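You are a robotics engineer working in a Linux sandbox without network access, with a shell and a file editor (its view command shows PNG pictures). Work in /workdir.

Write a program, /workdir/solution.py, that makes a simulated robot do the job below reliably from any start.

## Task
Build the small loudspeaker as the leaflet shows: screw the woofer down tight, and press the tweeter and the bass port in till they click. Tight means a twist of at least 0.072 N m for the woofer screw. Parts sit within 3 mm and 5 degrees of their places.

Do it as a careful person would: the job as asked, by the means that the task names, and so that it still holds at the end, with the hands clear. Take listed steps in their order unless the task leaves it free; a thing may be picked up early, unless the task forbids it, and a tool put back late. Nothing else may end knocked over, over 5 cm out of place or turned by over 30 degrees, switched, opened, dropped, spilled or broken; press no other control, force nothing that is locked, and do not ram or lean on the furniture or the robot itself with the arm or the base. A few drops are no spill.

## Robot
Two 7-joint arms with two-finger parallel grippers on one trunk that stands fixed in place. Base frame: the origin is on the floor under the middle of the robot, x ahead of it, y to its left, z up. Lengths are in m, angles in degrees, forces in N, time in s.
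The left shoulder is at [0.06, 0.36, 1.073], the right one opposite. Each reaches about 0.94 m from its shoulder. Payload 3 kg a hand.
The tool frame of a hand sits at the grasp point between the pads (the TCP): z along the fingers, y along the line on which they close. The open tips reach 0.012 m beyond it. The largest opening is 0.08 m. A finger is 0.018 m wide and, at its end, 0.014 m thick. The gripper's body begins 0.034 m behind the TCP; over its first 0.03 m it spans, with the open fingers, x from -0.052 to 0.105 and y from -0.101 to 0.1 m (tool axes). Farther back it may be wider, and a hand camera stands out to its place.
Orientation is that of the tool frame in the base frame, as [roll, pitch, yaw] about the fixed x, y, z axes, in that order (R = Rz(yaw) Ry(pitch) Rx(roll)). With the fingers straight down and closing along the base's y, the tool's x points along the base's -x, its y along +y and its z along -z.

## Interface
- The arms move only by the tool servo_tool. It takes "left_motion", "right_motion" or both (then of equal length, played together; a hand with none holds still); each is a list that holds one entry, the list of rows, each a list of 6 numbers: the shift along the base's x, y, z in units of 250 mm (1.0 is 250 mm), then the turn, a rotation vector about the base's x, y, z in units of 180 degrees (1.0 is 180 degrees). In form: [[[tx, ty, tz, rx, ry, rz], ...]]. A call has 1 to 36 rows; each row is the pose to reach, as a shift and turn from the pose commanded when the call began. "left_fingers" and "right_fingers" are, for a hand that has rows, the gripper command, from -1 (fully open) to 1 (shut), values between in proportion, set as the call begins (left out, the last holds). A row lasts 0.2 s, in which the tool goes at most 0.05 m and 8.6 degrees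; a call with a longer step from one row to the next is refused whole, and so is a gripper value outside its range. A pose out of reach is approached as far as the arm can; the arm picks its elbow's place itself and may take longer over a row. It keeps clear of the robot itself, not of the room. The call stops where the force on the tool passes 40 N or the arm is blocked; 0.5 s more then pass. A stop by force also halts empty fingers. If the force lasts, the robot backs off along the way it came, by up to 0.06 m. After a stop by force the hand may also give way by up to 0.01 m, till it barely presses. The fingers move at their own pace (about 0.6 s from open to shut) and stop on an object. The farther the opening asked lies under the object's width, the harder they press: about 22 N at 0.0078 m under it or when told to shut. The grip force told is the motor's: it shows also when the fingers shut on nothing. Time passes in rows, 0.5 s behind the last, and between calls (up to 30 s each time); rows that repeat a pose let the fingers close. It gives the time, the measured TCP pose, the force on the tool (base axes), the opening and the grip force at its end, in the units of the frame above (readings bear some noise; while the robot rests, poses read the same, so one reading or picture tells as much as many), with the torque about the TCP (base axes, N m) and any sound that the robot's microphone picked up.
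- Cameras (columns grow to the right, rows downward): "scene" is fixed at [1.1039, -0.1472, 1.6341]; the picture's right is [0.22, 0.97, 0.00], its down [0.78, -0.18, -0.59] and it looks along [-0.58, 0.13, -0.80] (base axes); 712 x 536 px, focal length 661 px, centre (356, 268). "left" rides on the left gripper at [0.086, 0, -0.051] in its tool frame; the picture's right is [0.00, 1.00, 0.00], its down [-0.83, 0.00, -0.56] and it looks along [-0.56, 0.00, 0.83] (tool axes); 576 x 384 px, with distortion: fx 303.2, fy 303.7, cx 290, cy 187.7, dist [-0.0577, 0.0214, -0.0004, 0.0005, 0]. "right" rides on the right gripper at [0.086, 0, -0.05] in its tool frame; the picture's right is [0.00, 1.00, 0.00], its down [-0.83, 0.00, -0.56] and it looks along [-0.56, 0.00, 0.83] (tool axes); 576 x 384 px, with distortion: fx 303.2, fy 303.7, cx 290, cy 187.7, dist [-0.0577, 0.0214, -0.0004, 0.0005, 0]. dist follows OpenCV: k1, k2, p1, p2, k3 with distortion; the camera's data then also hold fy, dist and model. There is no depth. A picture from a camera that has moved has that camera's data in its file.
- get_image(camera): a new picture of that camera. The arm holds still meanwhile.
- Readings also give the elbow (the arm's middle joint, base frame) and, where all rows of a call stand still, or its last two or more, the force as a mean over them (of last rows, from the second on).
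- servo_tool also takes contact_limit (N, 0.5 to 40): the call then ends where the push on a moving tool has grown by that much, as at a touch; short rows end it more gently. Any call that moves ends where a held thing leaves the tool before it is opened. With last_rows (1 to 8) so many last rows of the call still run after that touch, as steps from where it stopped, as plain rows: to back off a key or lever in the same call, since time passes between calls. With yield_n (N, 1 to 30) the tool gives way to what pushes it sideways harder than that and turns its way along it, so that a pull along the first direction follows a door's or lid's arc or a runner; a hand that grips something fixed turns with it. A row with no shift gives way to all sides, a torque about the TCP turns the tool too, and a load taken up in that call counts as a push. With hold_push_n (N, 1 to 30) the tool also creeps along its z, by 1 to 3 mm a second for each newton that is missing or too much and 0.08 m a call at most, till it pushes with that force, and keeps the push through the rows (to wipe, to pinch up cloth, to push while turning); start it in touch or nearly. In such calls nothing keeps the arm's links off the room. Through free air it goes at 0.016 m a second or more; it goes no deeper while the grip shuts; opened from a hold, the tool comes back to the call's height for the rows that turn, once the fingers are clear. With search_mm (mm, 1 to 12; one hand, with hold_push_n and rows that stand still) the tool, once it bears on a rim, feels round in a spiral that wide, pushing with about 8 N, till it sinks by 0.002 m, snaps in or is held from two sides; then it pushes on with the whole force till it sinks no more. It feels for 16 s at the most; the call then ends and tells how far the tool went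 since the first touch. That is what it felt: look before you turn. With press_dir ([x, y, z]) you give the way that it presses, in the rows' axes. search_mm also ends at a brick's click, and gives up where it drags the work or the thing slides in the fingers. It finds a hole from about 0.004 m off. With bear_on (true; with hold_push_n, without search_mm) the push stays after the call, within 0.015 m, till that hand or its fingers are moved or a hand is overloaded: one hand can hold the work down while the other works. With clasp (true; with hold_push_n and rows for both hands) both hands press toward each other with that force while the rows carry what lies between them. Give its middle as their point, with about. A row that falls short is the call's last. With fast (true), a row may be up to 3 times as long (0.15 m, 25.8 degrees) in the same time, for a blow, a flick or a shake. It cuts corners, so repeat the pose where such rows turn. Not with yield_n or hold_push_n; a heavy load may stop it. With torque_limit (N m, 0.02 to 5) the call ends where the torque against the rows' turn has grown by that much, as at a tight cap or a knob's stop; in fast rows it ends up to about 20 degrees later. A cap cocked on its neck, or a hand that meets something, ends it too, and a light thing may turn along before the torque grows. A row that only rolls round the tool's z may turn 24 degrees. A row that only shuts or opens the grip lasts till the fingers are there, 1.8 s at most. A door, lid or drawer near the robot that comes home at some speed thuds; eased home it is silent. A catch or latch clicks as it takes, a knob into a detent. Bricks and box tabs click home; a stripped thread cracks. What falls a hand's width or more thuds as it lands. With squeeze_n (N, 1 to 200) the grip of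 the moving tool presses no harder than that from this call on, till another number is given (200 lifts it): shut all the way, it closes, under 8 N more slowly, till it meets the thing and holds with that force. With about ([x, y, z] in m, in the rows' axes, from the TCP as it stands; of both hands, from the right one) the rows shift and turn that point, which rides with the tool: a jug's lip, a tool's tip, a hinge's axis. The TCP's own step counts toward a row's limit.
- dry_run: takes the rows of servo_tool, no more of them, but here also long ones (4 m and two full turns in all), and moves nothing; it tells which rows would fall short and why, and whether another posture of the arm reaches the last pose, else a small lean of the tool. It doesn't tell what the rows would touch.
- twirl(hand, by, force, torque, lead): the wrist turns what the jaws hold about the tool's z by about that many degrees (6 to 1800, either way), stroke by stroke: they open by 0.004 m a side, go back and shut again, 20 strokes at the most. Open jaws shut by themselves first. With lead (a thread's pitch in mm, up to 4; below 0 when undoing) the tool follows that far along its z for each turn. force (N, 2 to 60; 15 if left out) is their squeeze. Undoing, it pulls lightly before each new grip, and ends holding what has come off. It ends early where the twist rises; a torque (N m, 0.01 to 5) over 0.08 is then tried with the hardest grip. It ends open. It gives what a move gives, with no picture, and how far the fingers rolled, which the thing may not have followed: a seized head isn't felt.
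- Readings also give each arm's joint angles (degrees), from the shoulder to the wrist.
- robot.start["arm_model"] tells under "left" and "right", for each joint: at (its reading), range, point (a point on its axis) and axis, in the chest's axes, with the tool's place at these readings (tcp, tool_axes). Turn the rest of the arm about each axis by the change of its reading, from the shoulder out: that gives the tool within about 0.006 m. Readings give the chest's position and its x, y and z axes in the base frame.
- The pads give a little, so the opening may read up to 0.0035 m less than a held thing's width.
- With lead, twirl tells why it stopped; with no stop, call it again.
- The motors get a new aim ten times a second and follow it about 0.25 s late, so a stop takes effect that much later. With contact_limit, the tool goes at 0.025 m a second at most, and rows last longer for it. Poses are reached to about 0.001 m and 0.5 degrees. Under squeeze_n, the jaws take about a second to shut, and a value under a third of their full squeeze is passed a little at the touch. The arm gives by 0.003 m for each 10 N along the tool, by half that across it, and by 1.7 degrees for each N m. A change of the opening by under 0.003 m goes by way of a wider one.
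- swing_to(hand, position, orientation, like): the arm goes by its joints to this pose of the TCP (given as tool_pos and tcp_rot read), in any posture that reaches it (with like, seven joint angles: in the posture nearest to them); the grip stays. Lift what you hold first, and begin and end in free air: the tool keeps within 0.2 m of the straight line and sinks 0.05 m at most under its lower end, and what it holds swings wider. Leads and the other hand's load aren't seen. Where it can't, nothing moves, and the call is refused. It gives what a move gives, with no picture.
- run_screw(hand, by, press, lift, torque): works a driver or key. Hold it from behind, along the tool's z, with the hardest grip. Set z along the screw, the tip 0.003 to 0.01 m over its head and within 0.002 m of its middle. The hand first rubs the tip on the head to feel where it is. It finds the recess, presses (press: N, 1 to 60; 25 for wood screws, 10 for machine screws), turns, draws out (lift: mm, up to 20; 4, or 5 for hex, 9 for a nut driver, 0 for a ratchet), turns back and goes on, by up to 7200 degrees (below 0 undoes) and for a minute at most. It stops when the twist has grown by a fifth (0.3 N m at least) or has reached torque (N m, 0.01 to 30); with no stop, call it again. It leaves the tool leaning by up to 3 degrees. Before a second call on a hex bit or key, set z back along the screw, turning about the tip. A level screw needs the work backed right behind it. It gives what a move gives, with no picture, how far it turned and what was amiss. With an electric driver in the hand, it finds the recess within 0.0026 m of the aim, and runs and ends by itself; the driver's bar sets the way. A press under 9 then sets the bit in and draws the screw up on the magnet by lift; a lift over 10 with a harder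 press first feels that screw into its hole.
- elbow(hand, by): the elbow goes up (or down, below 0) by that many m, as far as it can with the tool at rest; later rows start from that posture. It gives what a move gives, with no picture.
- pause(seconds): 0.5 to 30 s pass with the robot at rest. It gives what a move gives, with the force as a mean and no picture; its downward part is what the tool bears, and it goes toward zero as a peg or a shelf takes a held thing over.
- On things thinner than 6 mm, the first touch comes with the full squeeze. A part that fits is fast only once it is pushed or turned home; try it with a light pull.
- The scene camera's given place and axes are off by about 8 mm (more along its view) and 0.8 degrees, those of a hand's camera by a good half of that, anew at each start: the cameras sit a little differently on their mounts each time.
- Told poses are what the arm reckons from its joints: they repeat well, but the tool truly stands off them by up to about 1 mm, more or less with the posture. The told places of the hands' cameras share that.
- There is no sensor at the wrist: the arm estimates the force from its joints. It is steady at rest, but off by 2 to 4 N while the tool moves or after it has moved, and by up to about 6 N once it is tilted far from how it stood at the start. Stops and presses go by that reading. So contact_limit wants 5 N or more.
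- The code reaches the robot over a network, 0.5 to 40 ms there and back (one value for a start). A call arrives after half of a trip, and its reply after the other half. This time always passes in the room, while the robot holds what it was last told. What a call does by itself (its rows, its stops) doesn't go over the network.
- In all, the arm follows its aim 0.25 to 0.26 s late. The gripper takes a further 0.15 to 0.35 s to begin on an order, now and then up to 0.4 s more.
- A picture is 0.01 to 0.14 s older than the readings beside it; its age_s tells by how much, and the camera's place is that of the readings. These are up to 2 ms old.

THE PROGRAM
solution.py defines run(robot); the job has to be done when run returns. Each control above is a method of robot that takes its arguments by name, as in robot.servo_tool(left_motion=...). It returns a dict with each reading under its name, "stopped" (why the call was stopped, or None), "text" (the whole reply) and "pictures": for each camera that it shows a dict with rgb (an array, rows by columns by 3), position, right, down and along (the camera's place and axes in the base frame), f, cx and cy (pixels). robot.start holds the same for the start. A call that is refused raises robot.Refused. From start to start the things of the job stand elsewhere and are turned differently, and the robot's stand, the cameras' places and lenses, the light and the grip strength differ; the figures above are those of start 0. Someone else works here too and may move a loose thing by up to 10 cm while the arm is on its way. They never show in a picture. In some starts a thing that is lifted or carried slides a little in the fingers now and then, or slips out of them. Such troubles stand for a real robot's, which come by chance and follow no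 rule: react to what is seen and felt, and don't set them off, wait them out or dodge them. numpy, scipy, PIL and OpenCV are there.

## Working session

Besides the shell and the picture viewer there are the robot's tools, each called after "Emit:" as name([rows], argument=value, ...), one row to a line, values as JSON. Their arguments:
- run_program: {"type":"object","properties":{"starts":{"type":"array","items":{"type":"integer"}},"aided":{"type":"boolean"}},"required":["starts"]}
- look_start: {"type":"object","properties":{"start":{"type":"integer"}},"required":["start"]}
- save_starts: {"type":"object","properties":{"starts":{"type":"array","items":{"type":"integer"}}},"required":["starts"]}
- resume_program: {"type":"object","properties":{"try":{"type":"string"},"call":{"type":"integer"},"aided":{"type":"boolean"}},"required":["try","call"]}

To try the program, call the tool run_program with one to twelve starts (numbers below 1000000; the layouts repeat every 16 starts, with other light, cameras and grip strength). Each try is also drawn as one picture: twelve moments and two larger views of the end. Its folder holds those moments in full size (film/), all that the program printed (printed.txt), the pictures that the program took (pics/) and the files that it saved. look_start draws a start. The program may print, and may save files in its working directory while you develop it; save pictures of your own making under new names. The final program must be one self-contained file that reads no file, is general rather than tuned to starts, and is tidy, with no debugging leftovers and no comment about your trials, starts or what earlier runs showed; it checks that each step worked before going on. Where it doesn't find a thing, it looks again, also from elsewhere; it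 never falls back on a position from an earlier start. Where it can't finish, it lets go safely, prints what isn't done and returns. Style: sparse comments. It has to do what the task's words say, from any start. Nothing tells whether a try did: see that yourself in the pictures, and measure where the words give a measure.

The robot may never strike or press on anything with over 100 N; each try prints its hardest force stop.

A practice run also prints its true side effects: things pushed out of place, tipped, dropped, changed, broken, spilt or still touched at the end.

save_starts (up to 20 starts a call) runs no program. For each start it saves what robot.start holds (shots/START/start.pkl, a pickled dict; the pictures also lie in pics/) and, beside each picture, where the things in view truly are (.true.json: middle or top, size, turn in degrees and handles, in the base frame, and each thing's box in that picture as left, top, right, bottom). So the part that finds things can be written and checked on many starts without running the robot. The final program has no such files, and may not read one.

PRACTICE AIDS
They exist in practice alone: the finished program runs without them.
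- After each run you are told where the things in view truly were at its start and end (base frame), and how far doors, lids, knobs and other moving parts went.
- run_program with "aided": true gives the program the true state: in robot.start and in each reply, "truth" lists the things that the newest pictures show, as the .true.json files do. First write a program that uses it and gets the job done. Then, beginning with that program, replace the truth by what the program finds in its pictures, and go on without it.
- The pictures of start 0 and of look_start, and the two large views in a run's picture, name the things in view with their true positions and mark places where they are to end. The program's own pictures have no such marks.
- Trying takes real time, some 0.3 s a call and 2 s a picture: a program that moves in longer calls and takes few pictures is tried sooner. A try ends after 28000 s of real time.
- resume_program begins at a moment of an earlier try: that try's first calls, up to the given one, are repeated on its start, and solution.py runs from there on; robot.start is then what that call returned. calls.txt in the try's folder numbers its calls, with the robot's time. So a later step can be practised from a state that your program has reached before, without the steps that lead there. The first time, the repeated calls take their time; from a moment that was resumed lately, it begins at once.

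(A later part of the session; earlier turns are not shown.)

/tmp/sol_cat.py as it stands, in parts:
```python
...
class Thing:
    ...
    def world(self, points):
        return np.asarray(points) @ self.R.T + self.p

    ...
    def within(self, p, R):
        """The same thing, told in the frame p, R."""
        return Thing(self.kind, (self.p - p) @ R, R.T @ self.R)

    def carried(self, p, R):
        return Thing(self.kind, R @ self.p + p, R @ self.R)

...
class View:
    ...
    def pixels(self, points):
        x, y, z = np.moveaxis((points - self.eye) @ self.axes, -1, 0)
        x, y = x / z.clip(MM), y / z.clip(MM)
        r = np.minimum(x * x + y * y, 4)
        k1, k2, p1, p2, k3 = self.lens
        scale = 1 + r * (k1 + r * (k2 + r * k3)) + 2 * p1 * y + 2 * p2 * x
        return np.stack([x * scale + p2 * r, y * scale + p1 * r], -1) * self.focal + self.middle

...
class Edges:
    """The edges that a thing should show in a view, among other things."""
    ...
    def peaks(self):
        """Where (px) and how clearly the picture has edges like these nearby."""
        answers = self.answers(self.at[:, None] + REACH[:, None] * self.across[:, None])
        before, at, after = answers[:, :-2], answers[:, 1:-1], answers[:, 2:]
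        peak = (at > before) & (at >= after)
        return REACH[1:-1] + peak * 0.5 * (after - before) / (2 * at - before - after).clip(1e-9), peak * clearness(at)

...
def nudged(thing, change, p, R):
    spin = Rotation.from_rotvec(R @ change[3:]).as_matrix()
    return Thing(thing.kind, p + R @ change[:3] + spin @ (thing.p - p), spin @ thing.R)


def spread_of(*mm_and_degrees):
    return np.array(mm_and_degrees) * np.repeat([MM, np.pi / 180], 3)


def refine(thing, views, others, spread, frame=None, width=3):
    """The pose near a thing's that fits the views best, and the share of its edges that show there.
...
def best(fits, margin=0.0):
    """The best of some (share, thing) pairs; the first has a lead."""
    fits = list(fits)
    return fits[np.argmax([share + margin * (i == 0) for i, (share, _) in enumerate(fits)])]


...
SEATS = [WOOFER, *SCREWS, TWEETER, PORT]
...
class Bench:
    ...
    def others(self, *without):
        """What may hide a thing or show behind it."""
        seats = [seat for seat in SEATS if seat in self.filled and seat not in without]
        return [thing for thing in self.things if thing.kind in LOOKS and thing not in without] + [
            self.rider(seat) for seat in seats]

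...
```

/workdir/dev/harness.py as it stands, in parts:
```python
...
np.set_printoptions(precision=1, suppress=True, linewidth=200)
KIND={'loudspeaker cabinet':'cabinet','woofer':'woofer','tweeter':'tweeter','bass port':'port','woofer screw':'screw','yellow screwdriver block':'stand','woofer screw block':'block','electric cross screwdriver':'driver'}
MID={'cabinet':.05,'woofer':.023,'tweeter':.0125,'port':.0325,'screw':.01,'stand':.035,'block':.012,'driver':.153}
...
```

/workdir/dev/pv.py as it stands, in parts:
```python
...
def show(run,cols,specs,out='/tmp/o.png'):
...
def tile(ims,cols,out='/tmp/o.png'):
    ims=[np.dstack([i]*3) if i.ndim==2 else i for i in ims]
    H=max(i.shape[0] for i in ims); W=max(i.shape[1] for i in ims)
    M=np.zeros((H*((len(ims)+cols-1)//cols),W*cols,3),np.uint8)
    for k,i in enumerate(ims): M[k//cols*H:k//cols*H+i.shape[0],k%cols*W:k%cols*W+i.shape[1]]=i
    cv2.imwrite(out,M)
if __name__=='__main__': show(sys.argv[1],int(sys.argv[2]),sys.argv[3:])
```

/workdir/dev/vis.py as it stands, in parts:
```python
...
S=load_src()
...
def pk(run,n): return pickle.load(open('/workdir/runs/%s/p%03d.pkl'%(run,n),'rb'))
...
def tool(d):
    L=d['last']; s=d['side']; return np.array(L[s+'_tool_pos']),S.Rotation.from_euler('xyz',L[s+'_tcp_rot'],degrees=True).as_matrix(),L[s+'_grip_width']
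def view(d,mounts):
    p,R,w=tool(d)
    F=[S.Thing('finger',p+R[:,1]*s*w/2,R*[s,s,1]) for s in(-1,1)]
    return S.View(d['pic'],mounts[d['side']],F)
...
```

View /workdir/runs/036_start1/film.png

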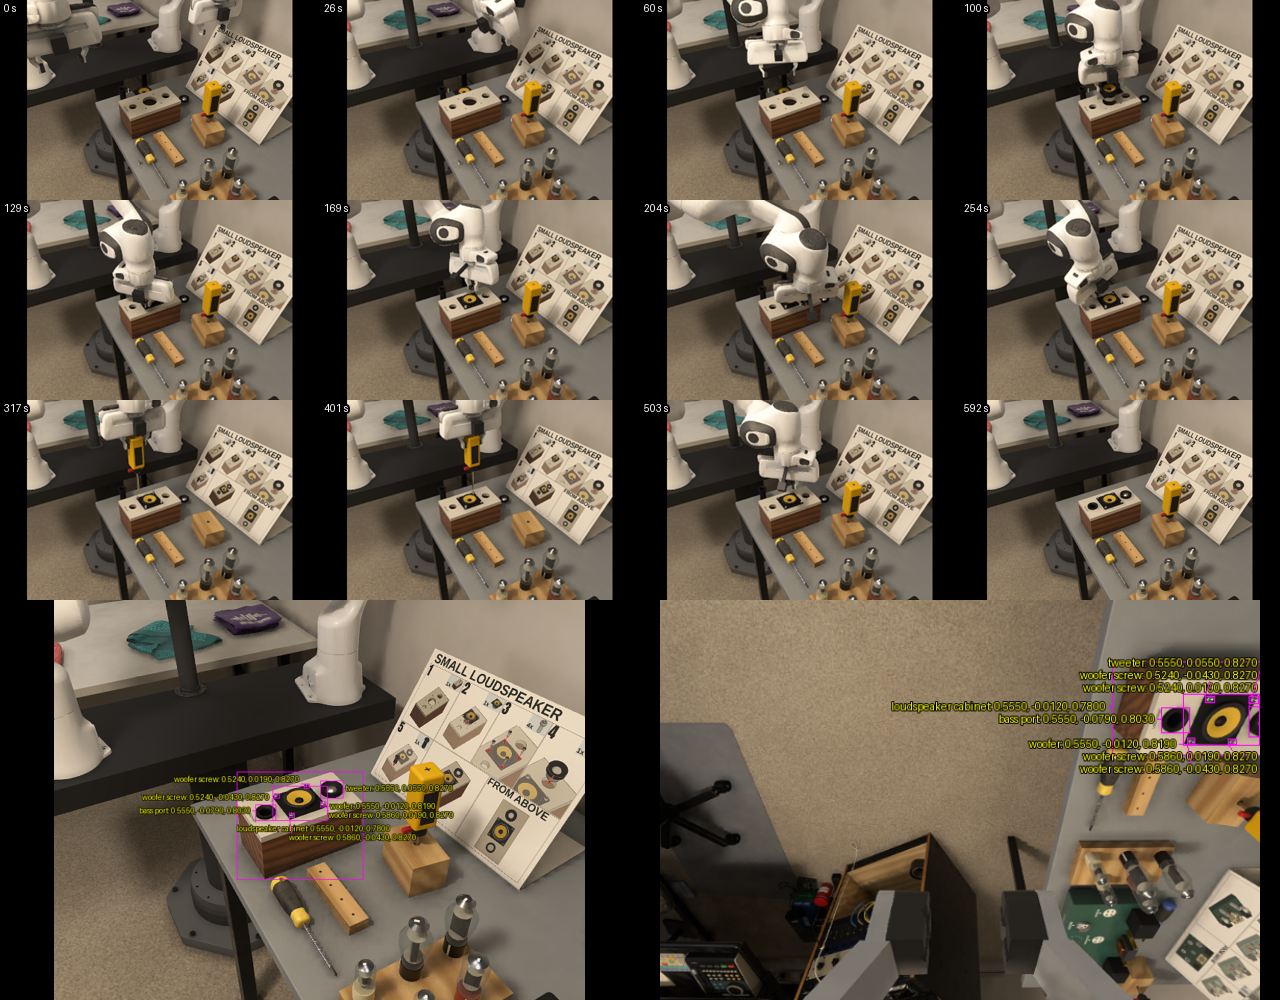

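```bash
cd /workdir && awk '$1>=118 && $1<=200 || /^   #/' runs/036_start1/log.txt | awk '/^118 /{f=1} f{print} /^200 /{exit}' | cut -c1-175
```

```text
118 pic 30 right take<fetch<fit
   # locate 0.51 screw err [0.3 0.  0. ] yaw -62.0 tilt 0.0/0
119 t192.1 r feel<take<fetch<fit [0.8383, -0.0621, 0.7581] [180.0, 19.7, -179.9] w0.019 F[-0.8, 1.5, 1.0] q[26, 73, -8, 53, 0, 36, 26] 
120 t193.0 r feel<take<fetch<fit [0.8376, -0.0618, 0.752] [180.0, 19.7, -179.9] w0.019 F[-1.9, 1.0, 1.3] q[26, 74, -8, 53, 0, 36, 26] 
121 t195.0 r fingers<take<fetch<fit [0.8376, -0.0619, 0.752] [180.0, 19.7, -179.9] w0.0078 F[-1.3, 1.3, 1.2] q[26, 74, -8, 53, 0, 36, 26] 
122 t196.5 r fingers<take<fetch<fit [0.8376, -0.0619, 0.752] [180.0, 19.7, -179.9] w0.0078 F[-1.2, 1.4, 0.8] q[26, 74, -8, 53, 0, 36, 26] 
123 pic 31 right take<fetch<fit
   # gripped 0.53 screw err [0.7 0.5 0.1] yaw -63.0 tilt 0.8/2 hand [  0.1 -19.7   0. ]
   # place (0, np.float64(-168.00000000000003), np.float64(0.002))
124 t198.6 r move<travel<aim<insert<fit [0.8373, -0.0615, 0.8718] [180.0, 19.7, -179.9] w0.0078 F[-3.1, 2.2, 0.6] q[27, 59, -9, 62, -1, 41, 24] 
125 t204.3 r move<travel<aim<insert<fit [0.6322, 0.0068, 0.8723] [-179.9, 19.1, -19.0] w0.0078 F[-2.4, 1.4, 1.4] q[0, 52, 40, 82, -17, 69, -122] 
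126 t206.2 r move<travel<aim<insert<fit [0.5916, 0.02, 0.8688] [-179.6, 19.1, 12.1] w0.0078 F[-0.9, 0.9, 2.1] q[2, 52, 43, 83, -25, 75, -144] 
127 pic 32 right aim<insert<fit
   # locate 0.70 cabinet err [0.3 0.2 0. ] yaw -0.1 tilt 0.0/0
   # held 0.36 screw err [-1.7  0.4 -0.6] yaw -62.8 tilt 3.0/2
128 t207.2 r move<aim<insert<fit [0.5933, 0.0199, 0.8697] [177.5, 18.0, 11.9] w0.0078 F[-2.6, 3.1, 0.6] q[3, 52, 42, 82, -27, 76, -143] 
129 t208.2 r sink<insert<fit [0.5918, 0.021, 0.866] [177.6, 18.0, 12.0] w0.0078 F[-1.5, 1.0, 0.9] q[3, 52, 42, 83, -27, 76, -143] 
130 t209.1 r sink<insert<fit [0.5925, 0.0199, 0.8615] [177.6, 18.0, 11.9] w0.0078 F[-0.6, 1.0, 0.6] q[3, 52, 42, 83, -27, 75, -143] 
131 t209.8 r sink<insert<fit [0.5913, 0.0205, 0.8576] [177.6, 18.0, 12.0] w0.0078 F[-1.8, 0.6, 2.4] q[4, 52, 42, 83, -27, 75, -143] 
132 t211.8 r feel<insert<fit [0.5914, 0.0204, 0.8496] [177.6, 18.1, 12.0] w0.0078 F[-3.0, 1.1, 1.1] q[4, 53, 42, 83, -28, 74, -143] 
133 t212.7 r feel<insert<fit [0.5913, 0.0206, 0.8466] [177.6, 18.0, 12.0] w0.0078 F[-1.7, 1.5, -1.1] q[4, 53, 41, 83, -28, 74, -142] 
134 t214.7 r fingers<release<fit [0.5912, 0.0206, 0.8467] [177.6, 18.0, 12.0] w0.019 F[-1.9, 1.5, -0.6] q[4, 53, 41, 83, -28, 74, -142] 
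135 t216.0 r rise<release<fit [0.5914, 0.0199, 0.8763] [177.6, 18.0, 11.9] w0.019 F[-1.8, 2.0, -1.9] q[3, 51, 42, 83, -26, 76, -143] 
136 pic 33 right fit
   # locate 0.72 cabinet err [ 0.1  0.1 -0. ] yaw -0.1 tilt 0.0/0
   # in_seat 0.62 screw err [ 0.3  0.3 -0.3] yaw -75.1 tilt 0.3/0 off [ 0.2  0.3 -0.3] 0.0
137 t218.7 r move<travel<approach<take<fetch<fit [0.5917, 0.0203, 0.948] [177.4, 18.1, 11.9] w0.019 F[-2.8, 1.5, 1.5] q[2, 46, 45, 80, -24, 83, -144] 
138 t221.6 r move<travel<approach<take<fetch<fit [0.6297, 0.1287, 0.7838] [163.8, -5.1, 30.1] w0.019 F[-1.9, 0.3, 2.5] q[24, 64, 31, 69, -52, 61, -140] 
139 pic 34 right take<fetch<fit
   # locate 0.31 screw err [0.3 0.6 0. ] yaw 6.0 tilt 0.0/0
140 t223.7 r feel<take<fetch<fit [0.6297, 0.1275, 0.7588] [163.8, -5.1, 30.2] w0.019 F[-1.3, 0.1, 0.5] q[25, 66, 30, 68, -53, 59, -140] 
141 t224.6 r feel<take<fetch<fit [0.6303, 0.1292, 0.7535] [163.8, -5.1, 30.2] w0.019 F[-1.3, 3.1, 1.4] q[25, 67, 29, 66, -53, 59, -140] 
142 t226.5 r fingers<take<fetch<fit [0.6303, 0.1293, 0.7537] [163.8, -5.1, 30.2] w0.0078 F[-0.9, 2.5, 2.3] q[25, 67, 29, 66, -53, 59, -140] 
143 t228.1 r fingers<take<fetch<fit [0.6303, 0.1292, 0.7537] [163.8, -5.1, 30.2] w0.0078 F[-1.4, 2.3, 2.3] q[25, 67, 29, 66, -53, 59, -140] 
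144 pic 35 right take<fetch<fit
   # gripped 0.00 screw err [ 0.2  0.8 -0.1] yaw 6.0 tilt 0.0/4 hand [210.2   5.1  16.2]
   # place (0, np.float64(167.99999999999997), np.float64(0.004))
145 t230.7 r move<travel<aim<insert<fit [0.6302, 0.1287, 0.9334] [163.9, -5.0, 30.1] w0.0078 F[-0.1, 1.8, -1.3] q[21, 51, 36, 71, -48, 72, -145] 
146 t236.5 r move<travel<aim<insert<fit [0.5416, -0.0166, 0.9334] [163.8, -5.3, -130.7] w0.0078 F[-1.1, 1.3, 1.1] q[8, 24, 26, 109, 4, 59, -18] 
147 t238.8 r move<travel<aim<insert<fit [0.5243, -0.0439, 0.8716] [163.6, -4.9, -161.9] w0.0078 F[-1.8, -0.8, 1.1] q[8, 22, 23, 124, 14, 38, 1] 
148 pic 36 right aim<insert<fit
   # locate 0.68 cabinet err [ 0.5  0.3 -0. ] yaw -0.0 tilt 0.0/0
   # held 0.31 screw err [ 0.2 -1.3  0.9] yaw 4.8 tilt 0.9/7
149 t239.8 r move<aim<insert<fit [0.5243, -0.044, 0.8692] [164.8, -5.0, -162.0] w0.0078 F[0.6, 1.1, 1.0] q[9, 22, 22, 124, 12, 38, 3] 
150 t240.5 r sink<insert<fit [0.5245, -0.0438, 0.8657] [164.8, -5.0, -162.1] w0.0078 F[0.3, 0.9, 1.0] q[9, 23, 22, 124, 12, 37, 3] 
151 t241.4 r sink<insert<fit [0.5241, -0.0442, 0.8613] [164.8, -5.0, -162.1] w0.0078 F[-1.3, 1.5, 0.9] q[9, 23, 22, 124, 12, 37, 3] 
152 t242.2 r sink<insert<fit [0.5252, -0.0446, 0.8583] [164.8, -5.0, -162.1] w0.0078 F[-2.8, -0.4, 1.5] q[9, 24, 22, 124, 12, 36, 3] 
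153 t243.9 r feel<insert<fit [0.5256, -0.045, 0.8561] [164.8, -5.0, -162.1] w0.0078 F[-1.1, 0.5, 1.3] q[9, 24, 22, 124, 12, 36, 2] ['touch']
154 t245.3 r feel<insert<fit [0.5253, -0.0451, 0.8559] [164.8, -5.0, -162.1] w0.0078 F[-2.0, 0.4, 2.0] q[9, 24, 22, 124, 12, 36, 2] ['touch']
155 t246.0 r rise<insert<fit [0.5253, -0.0445, 0.8668] [164.8, -5.0, -162.1] w0.0078 F[-0.9, 1.2, 0.0] q[9, 23, 22, 124, 12, 38, 3] 
156 t246.8 r sink<insert<fit [0.5255, -0.0435, 0.8636] [164.8, -5.0, -162.1] w0.0078 F[-1.1, 1.4, 0.5] q[9, 23, 22, 124, 12, 37, 3] 
157 t247.5 r sink<insert<fit [0.5254, -0.0435, 0.8611] [164.8, -5.0, -162.1] w0.0078 F[-1.3, 0.1, 1.5] q[9, 23, 22, 124, 12, 37, 3] 
158 t248.3 r sink<insert<fit [0.5259, -0.0437, 0.8573] [164.8, -5.0, -162.1] w0.0078 F[-1.6, -0.9, 2.2] q[9, 24, 22, 123, 12, 36, 3] 
159 t249.9 r feel<insert<fit [0.5263, -0.0439, 0.8562] [164.8, -5.0, -162.1] w0.0078 F[-1.9, 2.4, 0.2] q[9, 24, 22, 123, 12, 36, 3] ['touch']
160 t251.3 r feel<insert<fit [0.5265, -0.0439, 0.8562] [164.8, -5.0, -162.1] w0.0078 F[-3.3, 1.4, 2.6] q[9, 24, 22, 123, 12, 36, 3] ['touch']
161 t252.0 r rise<insert<fit [0.5262, -0.0439, 0.8666] [164.8, -5.0, -162.0] w0.0078 F[-2.7, 0.0, -0.4] q[9, 23, 22, 123, 12, 38, 3] 
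162 t252.9 r sink<insert<fit [0.5235, -0.0442, 0.8639] [164.8, -5.0, -162.1] w0.0078 F[-1.3, 0.9, 0.7] q[9, 23, 22, 124, 12, 37, 3] 
163 t253.7 r sink<insert<fit [0.5233, -0.044, 0.8605] [164.8, -5.0, -162.1] w0.0078 F[-1.2, 1.0, 2.5] q[9, 23, 22, 124, 12, 37, 3] 
164 t254.4 r sink<insert<fit [0.5235, -0.0441, 0.8577] [164.8, -5.0, -162.1] w0.0078 F[-0.6, 0.1, 2.8] q[9, 24, 22, 124, 12, 36, 3] 
165 t255.9 r feel<insert<fit [0.5236, -0.044, 0.8562] [164.8, -5.0, -162.1] w0.0078 F[-1.5, -0.6, 3.9] q[9, 24, 22, 124, 12, 36, 3] ['touch']
166 t257.6 r feel<insert<fit [0.5241, -0.0441, 0.856] [164.8, -5.0, -162.1] w0.0078 F[-1.4, 0.3, 1.5] q[9, 24, 22, 124, 12, 36, 3] ['touch']
167 t258.3 r rise<insert<fit [0.5234, -0.0448, 0.8661] [164.8, -5.0, -162.1] w0.0078 F[-1.7, 0.7, -0.9] q[9, 22, 22, 124, 12, 37, 3] 
168 t259.0 r sink<insert<fit [0.5239, -0.0426, 0.864] [164.8, -5.0, -162.0] w0.0078 F[-1.5, 0.2, 0.7] q[9, 23, 22, 124, 12, 37, 3] 
169 t259.8 r sink<insert<fit [0.5239, -0.0428, 0.8605] [164.8, -5.0, -162.1] w0.0078 F[-2.2, 0.7, 1.8] q[9, 23, 22, 124, 12, 37, 3] 
170 t260.5 r sink<insert<fit [0.5244, -0.0427, 0.8572] [164.8, -5.0, -162.1] w0.0078 F[-1.8, -0.8, 3.3] q[9, 24, 22, 124, 12, 36, 3] 
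171 t262.2 r feel<insert<fit [0.5245, -0.0429, 0.8562] [164.8, -5.0, -162.1] w0.0078 F[-2.4, 2.1, 3.0] q[10, 24, 22, 124, 12, 36, 3] ['touch']
172 t263.5 r feel<insert<fit [0.5247, -0.0429, 0.8561] [164.8, -5.0, -162.1] w0.0078 F[-1.9, 1.1, 1.7] q[10, 24, 22, 124, 12, 36, 3] ['touch']
173 t264.3 r rise<insert<fit [0.5247, -0.043, 0.8662] [164.8, -5.0, -162.0] w0.0078 F[-2.5, 1.8, -0.5] q[9, 23, 22, 124, 12, 37, 3] 
174 t265.0 r sink<insert<fit [0.5252, -0.0449, 0.8638] [164.8, -5.0, -162.1] w0.0078 F[-2.3, 1.5, -0.3] q[9, 23, 22, 124, 12, 37, 2] 
175 t265.8 r sink<insert<fit [0.5251, -0.0447, 0.8605] [164.8, -5.0, -162.1] w0.0078 F[-0.9, 1.5, -0.3] q[9, 23, 22, 124, 12, 37, 2] 
176 t266.5 r sink<insert<fit [0.5246, -0.0455, 0.8578] [164.8, -5.0, -162.1] w0.0078 F[-3.5, -0.6, 0.7] q[9, 24, 22, 124, 12, 36, 2] 
177 t268.6 r feel<insert<fit [0.5248, -0.0457, 0.8528] [164.8, -5.0, -162.1] w0.0078 F[-0.4, 0.0, 1.2] q[9, 24, 22, 124, 12, 36, 2] ['touch']
178 t269.7 r feel<insert<fit [0.5253, -0.0457, 0.8525] [164.7, -4.9, -162.0] w0.0082 F[-1.5, 0.3, 7.0] q[9, 24, 22, 124, 12, 36, 2] 
179 t270.5 r rise<insert<fit [0.5241, -0.0454, 0.8638] [164.8, -5.0, -162.1] w0.0078 F[0.8, -0.2, -0.4] q[9, 23, 22, 124, 12, 37, 2] 
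180 t271.2 r move<travel<aim<insert<fit [0.5246, -0.0447, 0.8694] [164.4, -5.4, -162.0] w0.0082 F[-1.4, 1.4, 2.5] q[9, 22, 22, 124, 13, 38, 2] 
181 pic 37 right aim<insert<fit
   # locate 0.67 cabinet err [ 0.3  0.  -0. ] yaw -0.0 tilt 0.0/0
   # held 0.48 screw err [ 0.9 -1.7  0.8] yaw 2.3 tilt 7.7/14
182 t272.3 r move<travel<aim<insert<fit [0.5247, -0.0433, 0.8697] [171.1, -1.4, -162.6] w0.0082 F[-1.0, 0.7, 3.7] q[14, 21, 18, 126, 4, 34, 10] 
183 pic 38 right aim<insert<fit
   # locate 0.72 cabinet err [ 0.1  0.5 -0. ] yaw 0.0 tilt 0.0/0
   # held 0.47 screw err [ 0.3 -1.3  1. ] yaw 2.9 tilt 1.2/6
184 t273.1 r move<aim<insert<fit [0.5236, -0.0436, 0.8696] [170.6, -2.5, -162.0] w0.0082 F[-1.5, 0.4, 3.0] q[14, 21, 19, 125, 5, 36, 10] 
185 t273.9 r sink<insert<fit [0.5236, -0.0439, 0.8658] [170.7, -2.6, -162.0] w0.0082 F[-1.2, 0.1, 1.9] q[14, 22, 19, 125, 5, 35, 10] 
186 t274.8 r sink<insert<fit [0.5238, -0.0439, 0.8621] [170.7, -2.5, -162.0] w0.0082 F[-0.6, 1.2, 1.8] q[14, 22, 19, 125, 5, 34, 10] 
187 t275.8 r sink<insert<fit [0.5235, -0.0423, 0.8573] [170.7, -2.5, -162.0] w0.0078 F[1.5, 1.3, 0.4] q[14, 23, 19, 125, 5, 34, 10] 
188 t277.3 r feel<insert<fit [0.5245, -0.0427, 0.8562] [170.6, -2.5, -162.0] w0.0078 F[-2.0, 0.5, 2.1] q[14, 23, 19, 125, 5, 34, 10] ['touch']
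189 t278.7 r feel<insert<fit [0.5242, -0.0425, 0.8563] [170.7, -2.5, -162.0] w0.0078 F[-0.8, 0.4, 2.4] q[14, 23, 19, 125, 5, 34, 10] ['touch']
190 t279.4 r rise<insert<fit [0.5234, -0.0433, 0.8663] [170.7, -2.6, -162.0] w0.0078 F[-2.0, 1.5, -0.4] q[14, 21, 19, 125, 5, 35, 10] 
191 t280.1 r sink<insert<fit [0.523, -0.0443, 0.8634] [170.6, -2.6, -162.0] w0.0078 F[-3.1, 0.1, 1.0] q[14, 22, 19, 125, 5, 35, 9] 
192 t280.9 r sink<insert<fit [0.5236, -0.0456, 0.8609] [170.6, -2.5, -162.1] w0.0078 F[-1.4, 1.9, 1.6] q[14, 22, 19, 125, 5, 34, 9] 
193 t281.6 r sink<insert<fit [0.5225, -0.0452, 0.8578] [170.7, -2.5, -162.0] w0.0078 F[-0.6, 1.2, 1.6] q[14, 22, 19, 125, 5, 34, 9] 
194 t283.8 r feel<insert<fit [0.5234, -0.0449, 0.8532] [170.7, -2.5, -162.0] w0.0078 F[0.1, -0.7, 2.6] q[14, 23, 18, 125, 5, 33, 9] ['touch']
195 t284.9 r feel<insert<fit [0.5237, -0.0448, 0.8528] [170.6, -2.4, -162.0] w0.0078 F[-1.6, -2.3, 7.8] q[14, 23, 18, 125, 5, 33, 9] 
196 t285.8 r rise<insert<fit [0.5226, -0.0446, 0.8631] [170.7, -2.6, -162.0] w0.0078 F[-1.5, 0.4, 1.7] q[14, 22, 19, 125, 5, 35, 9] 
197 t286.5 r sink<insert<fit [0.5226, -0.0429, 0.8617] [170.7, -2.5, -162.0] w0.0078 F[-1.4, 1.0, -1.3] q[14, 22, 19, 125, 5, 34, 10] 
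198 t287.3 r sink<insert<fit [0.5225, -0.0426, 0.8598] [170.7, -2.5, -162.0] w0.0078 F[-1.2, 0.5, 1.5] q[14, 22, 19, 125, 5, 34, 10] 
199 t288.0 r sink<insert<fit [0.5227, -0.0427, 0.8571] [170.7, -2.5, -162.0] w0.0078 F[-2.3, 3.5, 1.7] q[14, 22, 19, 125, 5, 34, 10] 
200 t289.6 r feel<insert<fit [0.5227, -0.0428, 0.8563] [170.6, -2.5, -162.0] w0.0078 F[0.1, -0.5, 2.2] q[14, 23, 19, 125, 5, 34, 10] ['touch']
```

```bash
cd /workdir && grep -E 'run_down' runs/036_start1/log.txt | cut -c1-160
```

```text
222 t319.2 l sink<run_down<drive [0.5238, -0.0442, 1.0469] [-179.6, -0.5, 179.9] w0.0422 F[-0.4, 0.2, -1.6] q[26, 13, 16, 106, -4, 62, 43] 
223 t320.1 l sink<run_down<drive [0.5239, -0.0441, 1.0433] [-179.6, -0.4, 179.9] w0.0422 F[-0.3, 0.4, -0.8] q[26, 13, 16, 106, -4, 62, 43] 
224 t321.1 l sink<run_down<drive [0.5236, -0.0451, 1.0384] [-179.6, -0.4, 179.9] w0.0422 F[1.2, -0.2, -0.2] q[26, 14, 16, 106, -4, 61, 44] 
225 t322.7 l feel<run_down<drive [0.5232, -0.0451, 1.037] [-179.7, -0.5, 179.9] w0.0422 F[1.4, 1.3, -0.4] q[26, 14, 16, 106, -4, 61, 44] ['touch']
226 t324.2 l feel<run_down<drive [0.5232, -0.0451, 1.0369] [-179.7, -0.5, 179.9] w0.0422 F[1.7, 0.2, -0.7] q[26, 14, 16, 106, -4, 61, 44] ['touch']
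227 t330.7 l run_down<drive [0.5235, -0.0448, 1.0341] [-179.7, -0.1, 179.9] w0.0422 F[1.2, -0.2, 1.8] q[26, 14, 16, 107, -4, 60, 44] 
228 t337.3 l run_down<drive [0.5239, -0.0447, 1.0336] [-179.7, -0.3, 179.9] w0.0422 F[0.8, -0.4, 6.6] q[26, 14, 16, 106, -4, 60, 44] 
229 t343.8 l run_down<drive [0.5236, -0.0443, 1.0317] [-179.7, -0.2, 179.9] w0.0422 F[0.4, 0.1, 6.1] q[26, 14, 16, 107, -4, 60, 44] 
230 t349.9 l run_down<drive [0.5232, -0.0444, 1.0286] [-179.7, -0.2, -179.8] w0.0422 F[1.7, -0.2, -1.0] q[26, 14, 16, 107, -4, 59, 44] ['touch']
231 t356.4 l run_down<drive [0.5237, -0.0445, 1.0282] [-179.8, -0.2, -179.5] w0.0422 F[-0.4, -0.1, 6.9] q[26, 14, 16, 107, -4, 59, 44] 
232 t357.6 l run_down<drive [0.5236, -0.0446, 1.0288] [-179.8, -0.1, -179.9] w0.0418 F[0.9, 0.8, -0.9] q[26, 14, 16, 107, -4, 59, 44] ['touch']
   # run_down True sunk 7.9
237 t361.8 l sink<run_down<drive [0.5857, 0.0169, 1.0456] [179.7, -0.5, 179.6] w0.0418 F[1.2, 1.7, -1.8] q[21, 16, 13, 102, -4, 63, 35] 
238 t362.5 l sink<run_down<drive [0.5855, 0.0169, 1.0427] [179.7, -0.5, 179.6] w0.0418 F[0.9, 1.4, -0.6] q[21, 16, 13, 102, -4, 63, 35] 
239 t363.4 l sink<run_down<drive [0.5868, 0.0178, 1.0384] [179.7, -0.5, 179.6] w0.0418 F[1.5, 1.5, -2.0] q[21, 16, 13, 102, -4, 62, 35] 
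240 t365.7 l feel<run_down<drive [0.5868, 0.017, 1.0325] [179.8, -0.5, 179.6] w0.0418 F[2.1, 0.5, -1.3] q[21, 16, 13, 103, -4, 62, 35] ['touch']
241 t367.2 l feel<run_down<drive [0.5867, 0.017, 1.0325] [179.8, -0.5, 179.6] w0.0418 F[1.9, 1.6, -2.0] q[21, 16, 13, 103, -4, 62, 35] ['touch']
242 t373.7 l run_down<drive [0.5865, 0.0169, 1.0321] [179.7, -0.4, 179.6] w0.0418 F[1.0, 1.0, 4.5] q[21, 16, 13, 103, -4, 62, 35] 
243 t380.3 l run_down<drive [0.5868, 0.0166, 1.0298] [179.6, -0.4, 179.6] w0.0418 F[-0.1, -0.2, 5.2] q[21, 17, 13, 103, -4, 61, 35] 
244 t386.6 l run_down<drive [0.5873, 0.0166, 1.0275] [179.7, -0.4, 179.6] w0.0418 F[1.9, 0.0, -2.4] q[21, 17, 13, 103, -4, 61, 36] ['touch']
245 t393.2 l run_down<drive [0.5875, 0.0166, 1.0275] [179.7, -0.5, 179.6] w0.0418 F[1.6, 0.2, 4.2] q[21, 17, 13, 103, -4, 61, 36] 
246 t394.8 l run_down<drive [0.5877, 0.0164, 1.0279] [179.6, -0.4, 179.8] w0.0418 F[1.6, 0.2, -1.3] q[22, 17, 13, 103, -4, 61, 36] ['touch']
   # run_down True sunk 8.2
251 t398.7 l sink<run_down<drive [0.5224, 0.0172, 1.0461] [179.9, 0.2, 179.9] w0.0418 F[0.8, 0.6, -0.9] q[22, 6, 14, 115, -2, 59, 38] 
252 t399.7 l sink<run_down<drive [0.5221, 0.0165, 1.0421] [179.9, 0.2, 179.9] w0.0418 F[-0.1, 1.4, -0.8] q[22, 6, 15, 115, -2, 59, 38] 
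253 t400.6 l sink<run_down<drive [0.5225, 0.0171, 1.0381] [179.9, 0.2, 179.9] w0.0418 F[0.0, -0.7, -1.3] q[22, 7, 14, 115, -2, 58, 38] 
254 t402.8 l feel<run_down<drive [0.5234, 0.017, 1.0329] [179.8, 0.3, 179.9] w0.0418 F[2.2, 1.2, -1.2] q[23, 7, 14, 116, -2, 58, 38] ['touch']
255 t404.1 l feel<run_down<drive [0.5235, 0.0172, 1.0329] [179.8, 0.2, 179.9] w0.0418 F[2.3, 0.0, -1.3] q[22, 7, 14, 116, -2, 58, 38] ['touch']
256 t410.7 l run_down<drive [0.5231, 0.0168, 1.0324] [179.6, 0.3, 179.9] w0.0418 F[1.4, 0.8, 5.3] q[23, 7, 14, 116, -3, 58, 38] 
257 t417.2 l run_down<drive [0.523, 0.0175, 1.0301] [179.8, 0.3, 179.9] w0.0418 F[1.6, 1.2, 6.6] q[22, 7, 14, 116, -2, 57, 38] 
258 t423.8 l run_down<drive [0.5224, 0.0168, 1.0279] [179.8, 0.4, -179.4] w0.0422 F[0.5, 0.6, -0.4] q[23, 7, 14, 116, -3, 57, 39] ['stopped in row 30 (left hand
259 t430.3 l run_down<drive [0.5228, 0.0168, 1.0268] [179.8, 0.4, -179.1] w0.0422 F[0.6, 0.9, 3.7] q[23, 8, 14, 116, -3, 56, 39] 
260 t431.7 l run_down<drive [0.5229, 0.0168, 1.0276] [179.7, 0.4, -179.2] w0.0422 F[0.7, 0.0, -0.8] q[23, 7, 14, 116, -3, 57, 39] ['touch']
   # run_down True sunk 8.2
265 t436.0 l sink<run_down<drive [0.5847, -0.0434, 1.0456] [-179.9, 0.0, 179.4] w0.0422 F[0.6, -0.6, -1.7] q[25, 22, 15, 94, -6, 65, 40] 
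266 t436.9 l sink<run_down<drive [0.5859, -0.0442, 1.0412] [-179.9, 0.1, 179.3] w0.0422 F[0.2, -0.5, -2.1] q[25, 22, 15, 94, -6, 65, 40] 
267 t437.7 l sink<run_down<drive [0.5844, -0.0433, 1.0366] [-180.0, 0.0, 179.3] w0.0422 F[1.7, -1.4, -1.7] q[25, 22, 15, 94, -6, 64, 41] 
268 t439.9 l feel<run_down<drive [0.5841, -0.044, 1.0323] [-179.8, 0.5, 179.4] w0.0422 F[1.2, 0.2, -0.1] q[25, 22, 15, 95, -6, 63, 41] ['touch']
269 t441.3 l feel<run_down<drive [0.5848, -0.0442, 1.0324] [180.0, 0.3, 179.3] w0.0422 F[2.2, -0.6, -1.3] q[25, 22, 14, 95, -6, 64, 41] ['touch']
270 t447.9 l run_down<drive [0.5845, -0.0441, 1.032] [180.0, 0.3, 179.4] w0.0422 F[0.7, -0.9, 6.9] q[25, 22, 14, 95, -6, 63, 41] 
271 t454.4 l run_down<drive [0.5843, -0.0442, 1.0295] [180.0, 0.3, 179.4] w0.0422 F[1.9, 0.1, 7.2] q[25, 22, 14, 95, -6, 63, 41] 
272 t460.9 l run_down<drive [0.5845, -0.0438, 1.027] [-179.9, 0.2, 179.4] w0.0422 F[2.4, -0.6, 6.9] q[25, 22, 14, 95, -6, 63, 41] 
273 t463.6 l run_down<drive [0.5848, -0.0437, 1.0268] [-179.9, 0.0, 179.5] w0.0418 F[1.3, -0.4, -1.9] q[25, 22, 14, 95, -6, 63, 41] ['touch']
274 t470.1 l run_down<drive [0.5849, -0.0439, 1.0266] [-179.9, 0.0, 179.5] w0.0418 F[1.8, 0.6, 4.9] q[25, 23, 14, 95, -6, 63, 41] 
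275 t473.6 l run_down<drive [0.5854, -0.0438, 1.0271] [-179.8, 0.1, 179.8] w0.0422 F[0.2, 0.6, -0.1] q[25, 22, 14, 95, -6, 63, 41] ['touch']
   # run_down True sunk 8.3
```

```bash
cd /workdir && cat dev/pv.py; cat > dev/show.py <<'EOF'
from vis import *
# usage: show.py run n1 n2 ... : crop round the held thing / a kind
def mkview(d):
    st=d['state']; i=['right','left'].index(d['side'])
    return view(d,{d['side']:st['mounts'][i]}),i
def held_of(d,i):
    h=d['state']['held'][i]
    if not h: return None
    p,R,w=tool(d); return S.Thing(*h).carried(p,R)
def true_screw(d,near):
    c=[x for x in d['last']['truth'] if x['name']=='woofer screw']
    return min(c,key=lambda x:np.linalg.norm(np.array(x['centre'])-near)) if c else None
if __name__=='__main__':
    run=sys.argv[1]; ims=[]
    for n in map(int,sys.argv[2:]):
        d=pk(run,n); v,i=mkview(d); h=held_of(d,i); p,R,w=tool(d)
        c=v.pixels((h.world([0,0,.01]) if h else p+R[:,2]*.035)[None])[0].astype(int)
        im=d['pic']['rgb'][max(c[1]-45,0):c[1]+45,c[0]-45:c[0]+45][::-1,::-1,::-1]
        im=cv2.resize(np.uint8(255*(im/255.)**.7),None,fx=4,fy=4,interpolation=cv2.INTER_CUBIC)
        cv2.putText(im,str(n),(5,20),0,.6,(0,255,255),1); ims.append(cv2.resize(im,(300,300)))
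        print(n,d['tag'],true_screw(d,p))
    while len(ims)%4: ims.append(np.zeros_like(ims[0]))
    cv2.imwrite('/tmp/show.png',np.vstack([np.hstack(ims[i:i+4]) for i in range(0,len(ims),4)]))
EOF
cd dev && python show.py 036_start1 34 35 36 37 27 28 31 32
```

```text
import sys,cv2,pickle,numpy as np
# pv.py run cols n[:x0,y0,x1,y1[:scale]] ...  (upright coordinates)
def show(run,cols,specs,out='/tmp/o.png'):
    ims=[]
    for s in specs:
        a=s.split(':'); r=run
        if '/' in a[0]: r,a[0]=a[0].split('/')
        d=pickle.load(open('/workdir/runs/%s/p%03d.pkl'%(r,int(a[0])),'rb')); im=d['pic']['rgb'][...,::-1]
        if d['side']!='scene': im=im[::-1,::-1]
        if len(a)>1 and a[1]: x0,y0,x1,y1=map(int,a[1].split(',')); im=im[y0:y1,x0:x1]
        k=float(a[2]) if len(a)>2 else 1
        im=cv2.resize(im,None,fx=k,fy=k,interpolation=cv2.INTER_CUBIC); cv2.putText(im,a[0]+d['side'][0],(3,14),0,.5,(0,0,255),1); ims.append(im)
    tile(ims,cols,out)
def tile(ims,cols,out='/tmp/o.png'):
    ims=[np.dstack([i]*3) if i.ndim==2 else i for i in ims]
    H=max(i.shape[0] for i in ims); W=max(i.shape[1] for i in ims)
    M=np.zeros((H*((len(ims)+cols-1)//cols),W*cols,3),np.uint8)
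    for k,i in enumerate(ims): M[k//cols*H:k//cols*H+i.shape[0],k%cols*W:k%cols*W+i.shape[1]]=i
    cv2.imwrite(out,M)
if __name__=='__main__': show(sys.argv[1],int(sys.argv[2]),sys.argv[3:])
34 take<fetch<fit {'name': 'woofer screw', 'centre': [0.631, 0.127, 0.74], 'size': [0.009, 0.009, 0.02], 'yaw': -6.0, 'tilt': 0, 'foot_top_z': [0.73, 0.75]}
35 take<fetch<fit {'name': 'woofer screw', 'centre': [0.631, 0.127, 0.74], 'size': [0.009, 0.009, 0.02], 'yaw': -6.0, 'tilt': 4, 'foot_top_z': [0.73, 0.751]}
36 aim<insert<fit {'name': 'woofer screw', 'centre': [0.524, -0.041, 0.858], 'size': [0.009, 0.009, 0.02], 'yaw': 163.0, 'tilt': 7, 'foot_top_z': [0.847, 0.869]}
37 aim<insert<fit {'name': 'woofer screw', 'centre': [0.523, -0.041, 0.856], 'size': [0.009, 0.009, 0.02], 'yaw': 166.0, 'tilt': 14, 'foot_top_z': [0.845, 0.868]}
27 take<fetch<fit {'name': 'woofer screw', 'centre': [0.341, -0.01, 0.74], 'size': [0.009, 0.009, 0.02], 'yaw': -176.0, 'tilt': 2, 'foot_top_z': [0.73, 0.75]}
28 aim<insert<fit {'name': 'woofer screw', 'centre': [0.526, 0.019, 0.857], 'size': [0.009, 0.009, 0.02], 'yaw': -152.0, 'tilt': 3, 'foot_top_z': [0.847, 0.867]}
31 take<fetch<fit {'name': 'woofer screw', 'centre': [0.843, -0.062, 0.74], 'size': [0.009, 0.009, 0.02], 'yaw': 63.0, 'tilt': 2, 'foot_top_z': [0.73, 0.75]}
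32 aim<insert<fit {'name': 'woofer screw', 'centre': [0.587, 0.019, 0.857], 'size': [0.009, 0.009, 0.02], 'yaw': -106.0, 'tilt': 2, 'foot_top_z': [0.847, 0.867]}
```

View /tmp/show.png

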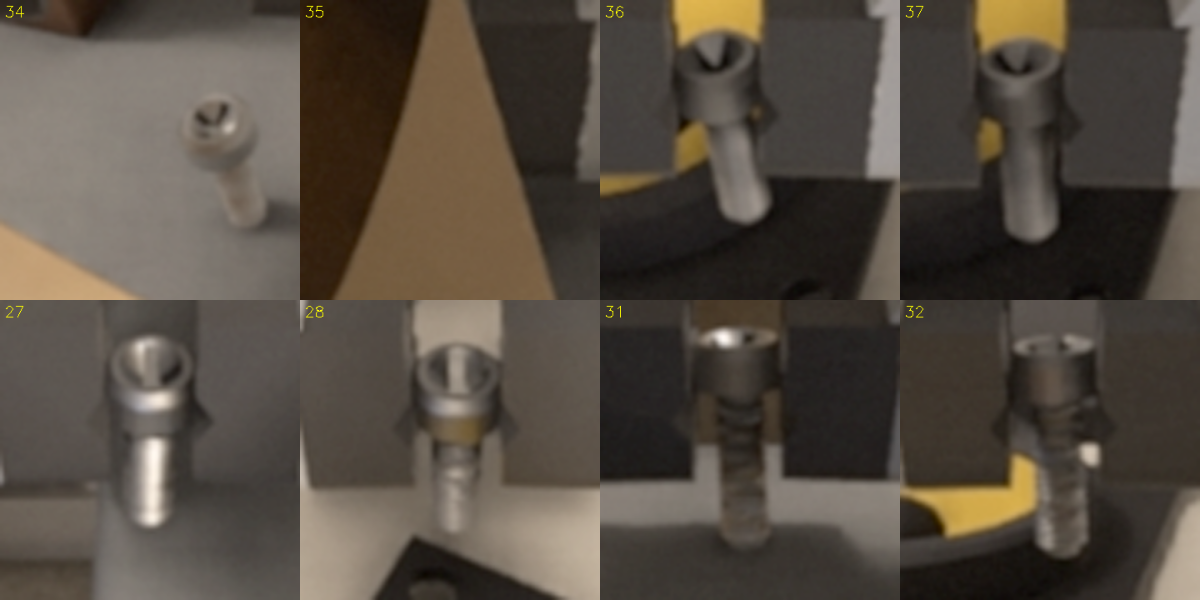

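```bash
cd /workdir/dev && cat > h1.py <<'EOF'
from show import *
def scene(d):
    st=d['state']; b=S.Bench(); b.things=[S.Thing(*t) for t in st['things']]; b.filled={S.SEATS[i] for i in st['filled']}; b.fast={S.SEATS[i] for i in st['fast']}; return b
def ov(d,v,t,others,k=5,r=36):
    c=v.pixels(t.world([0,0,.01])[None])[0].astype(int); x0,y0=c[0]-r,max(c[1]-r,0)
    im=d['pic']['rgb'][y0:y0+2*r,x0:x0+2*r][...,::-1]; im=cv2.resize(np.uint8(255*(im/255.)**.7),None,fx=k,fy=k,interpolation=cv2.INTER_CUBIC)
    e=S.Edges(v,t,others); o,s=e.peaks(); m=(s*np.exp(-.5*o**2)).max(1)
    for u,x in zip(e.at,m): cv2.circle(im,tuple(int(c) for c in np.round((u-[x0,y0]+.5)*k-.5)),1,(0,255,0) if x>.4 else (0,0,255),-1)
    return np.ascontiguousarray(im[::-1,::-1])
if __name__=='__main__':
  ims=[]
  for n in map(int,sys.argv[2:]):
    d=pk(sys.argv[1],n); v,i=mkview(d); b=scene(d); p,R,w=tool(d); h=held_of(d,i); pin=d['state']['pinch'][i]
    fr=p+R@pin,R; O=b.others()
    fits=[S.refine(S.nudged(h,S.spread_of(0,0,0,r,q,0),*fr),[v],O,S.spread_of(1,.5,2,2,2,1),fr) for r in range(-16,17,4) for q in (-6,0,6)]
    print(n,'true tilt',true_screw(d,p)['tilt'],'pinch',pin*1000)
    for s,t in sorted(fits,key=lambda f:-f[0])[:4]:
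        w=t.within(p,R); print('   %.2f tilt %.1f'%(s,t.tilt),'tip',w.p*1000,'head',w.world([0,0,.018])*1000)
    ims+=[ov(d,v,h,O),ov(d,v,S.best(fits)[1],O)]
  tile(ims,4,'/tmp/show.png')
EOF
python h1.py 036_start1 36 37 28 32
```

```text
36 true tilt 7 pinch [-0.49  0.    5.99]
   0.45 tilt 8.5 tip [-2.64 -2.1  22.58] head [-0.82  0.35  4.85]
   0.44 tilt 9.6 tip [-2.63 -1.9  22.63] head [-0.89  0.22  4.84]
   0.44 tilt 9.4 tip [-3.49 -2.01 22.38] head [-0.65  0.43  4.78]
   0.44 tilt 7.3 tip [-2.57 -2.3  22.54] head [-0.76  0.53  4.86]
37 true tilt 14 pinch [-0.49  0.    5.99]
   0.56 tilt 13.1 tip [-1.8  -0.46 22.58] head [-0.68  0.34  4.63]
   0.55 tilt 13.9 tip [-1.11 -0.46 22.8 ] head [-0.91  0.34  4.82]
   0.54 tilt 14.4 tip [-1.81 -0.31 22.58] head [-0.7   0.11  4.62]
   0.49 tilt 7.2 tip [-2.1  -2.72 22.38] head [-0.81 -0.08  4.62]
28 true tilt 3 pinch [-0.11  0.    4.85]
   0.45 tilt 3.7 tip [-2.74  2.28 22.61] head [ 0.19 -0.32  5.04]
   0.45 tilt 4.8 tip [-4.25 -0.13 22.48] head [ 0.06 -0.57  5.01]
   0.43 tilt 2.8 tip [-2.78  2.11 22.58] head [ 0.18 -0.19  4.98]
   0.42 tilt 4.0 tip [-3.59 -0.3  22.8 ] head [-0.08 -0.55  5.14]
32 true tilt 2 pinch [-3.99  0.    5.68]
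   0.46 tilt 5.9 tip [ 0.09 -1.07 23.42] head [-4.19 -0.4   5.95]
   0.45 tilt 6.9 tip [ 0.14 -1.24 23.33] head [-4.15  0.04  5.89]
   0.44 tilt 7.5 tip [ 3.09 -1.29 21.8 ] head [-4.42  0.16  5.5 ]
   0.44 tilt 3.0 tip [ 1.24 -1.1  23.3 ] head [-4.35 -0.32  6.2 ]
```

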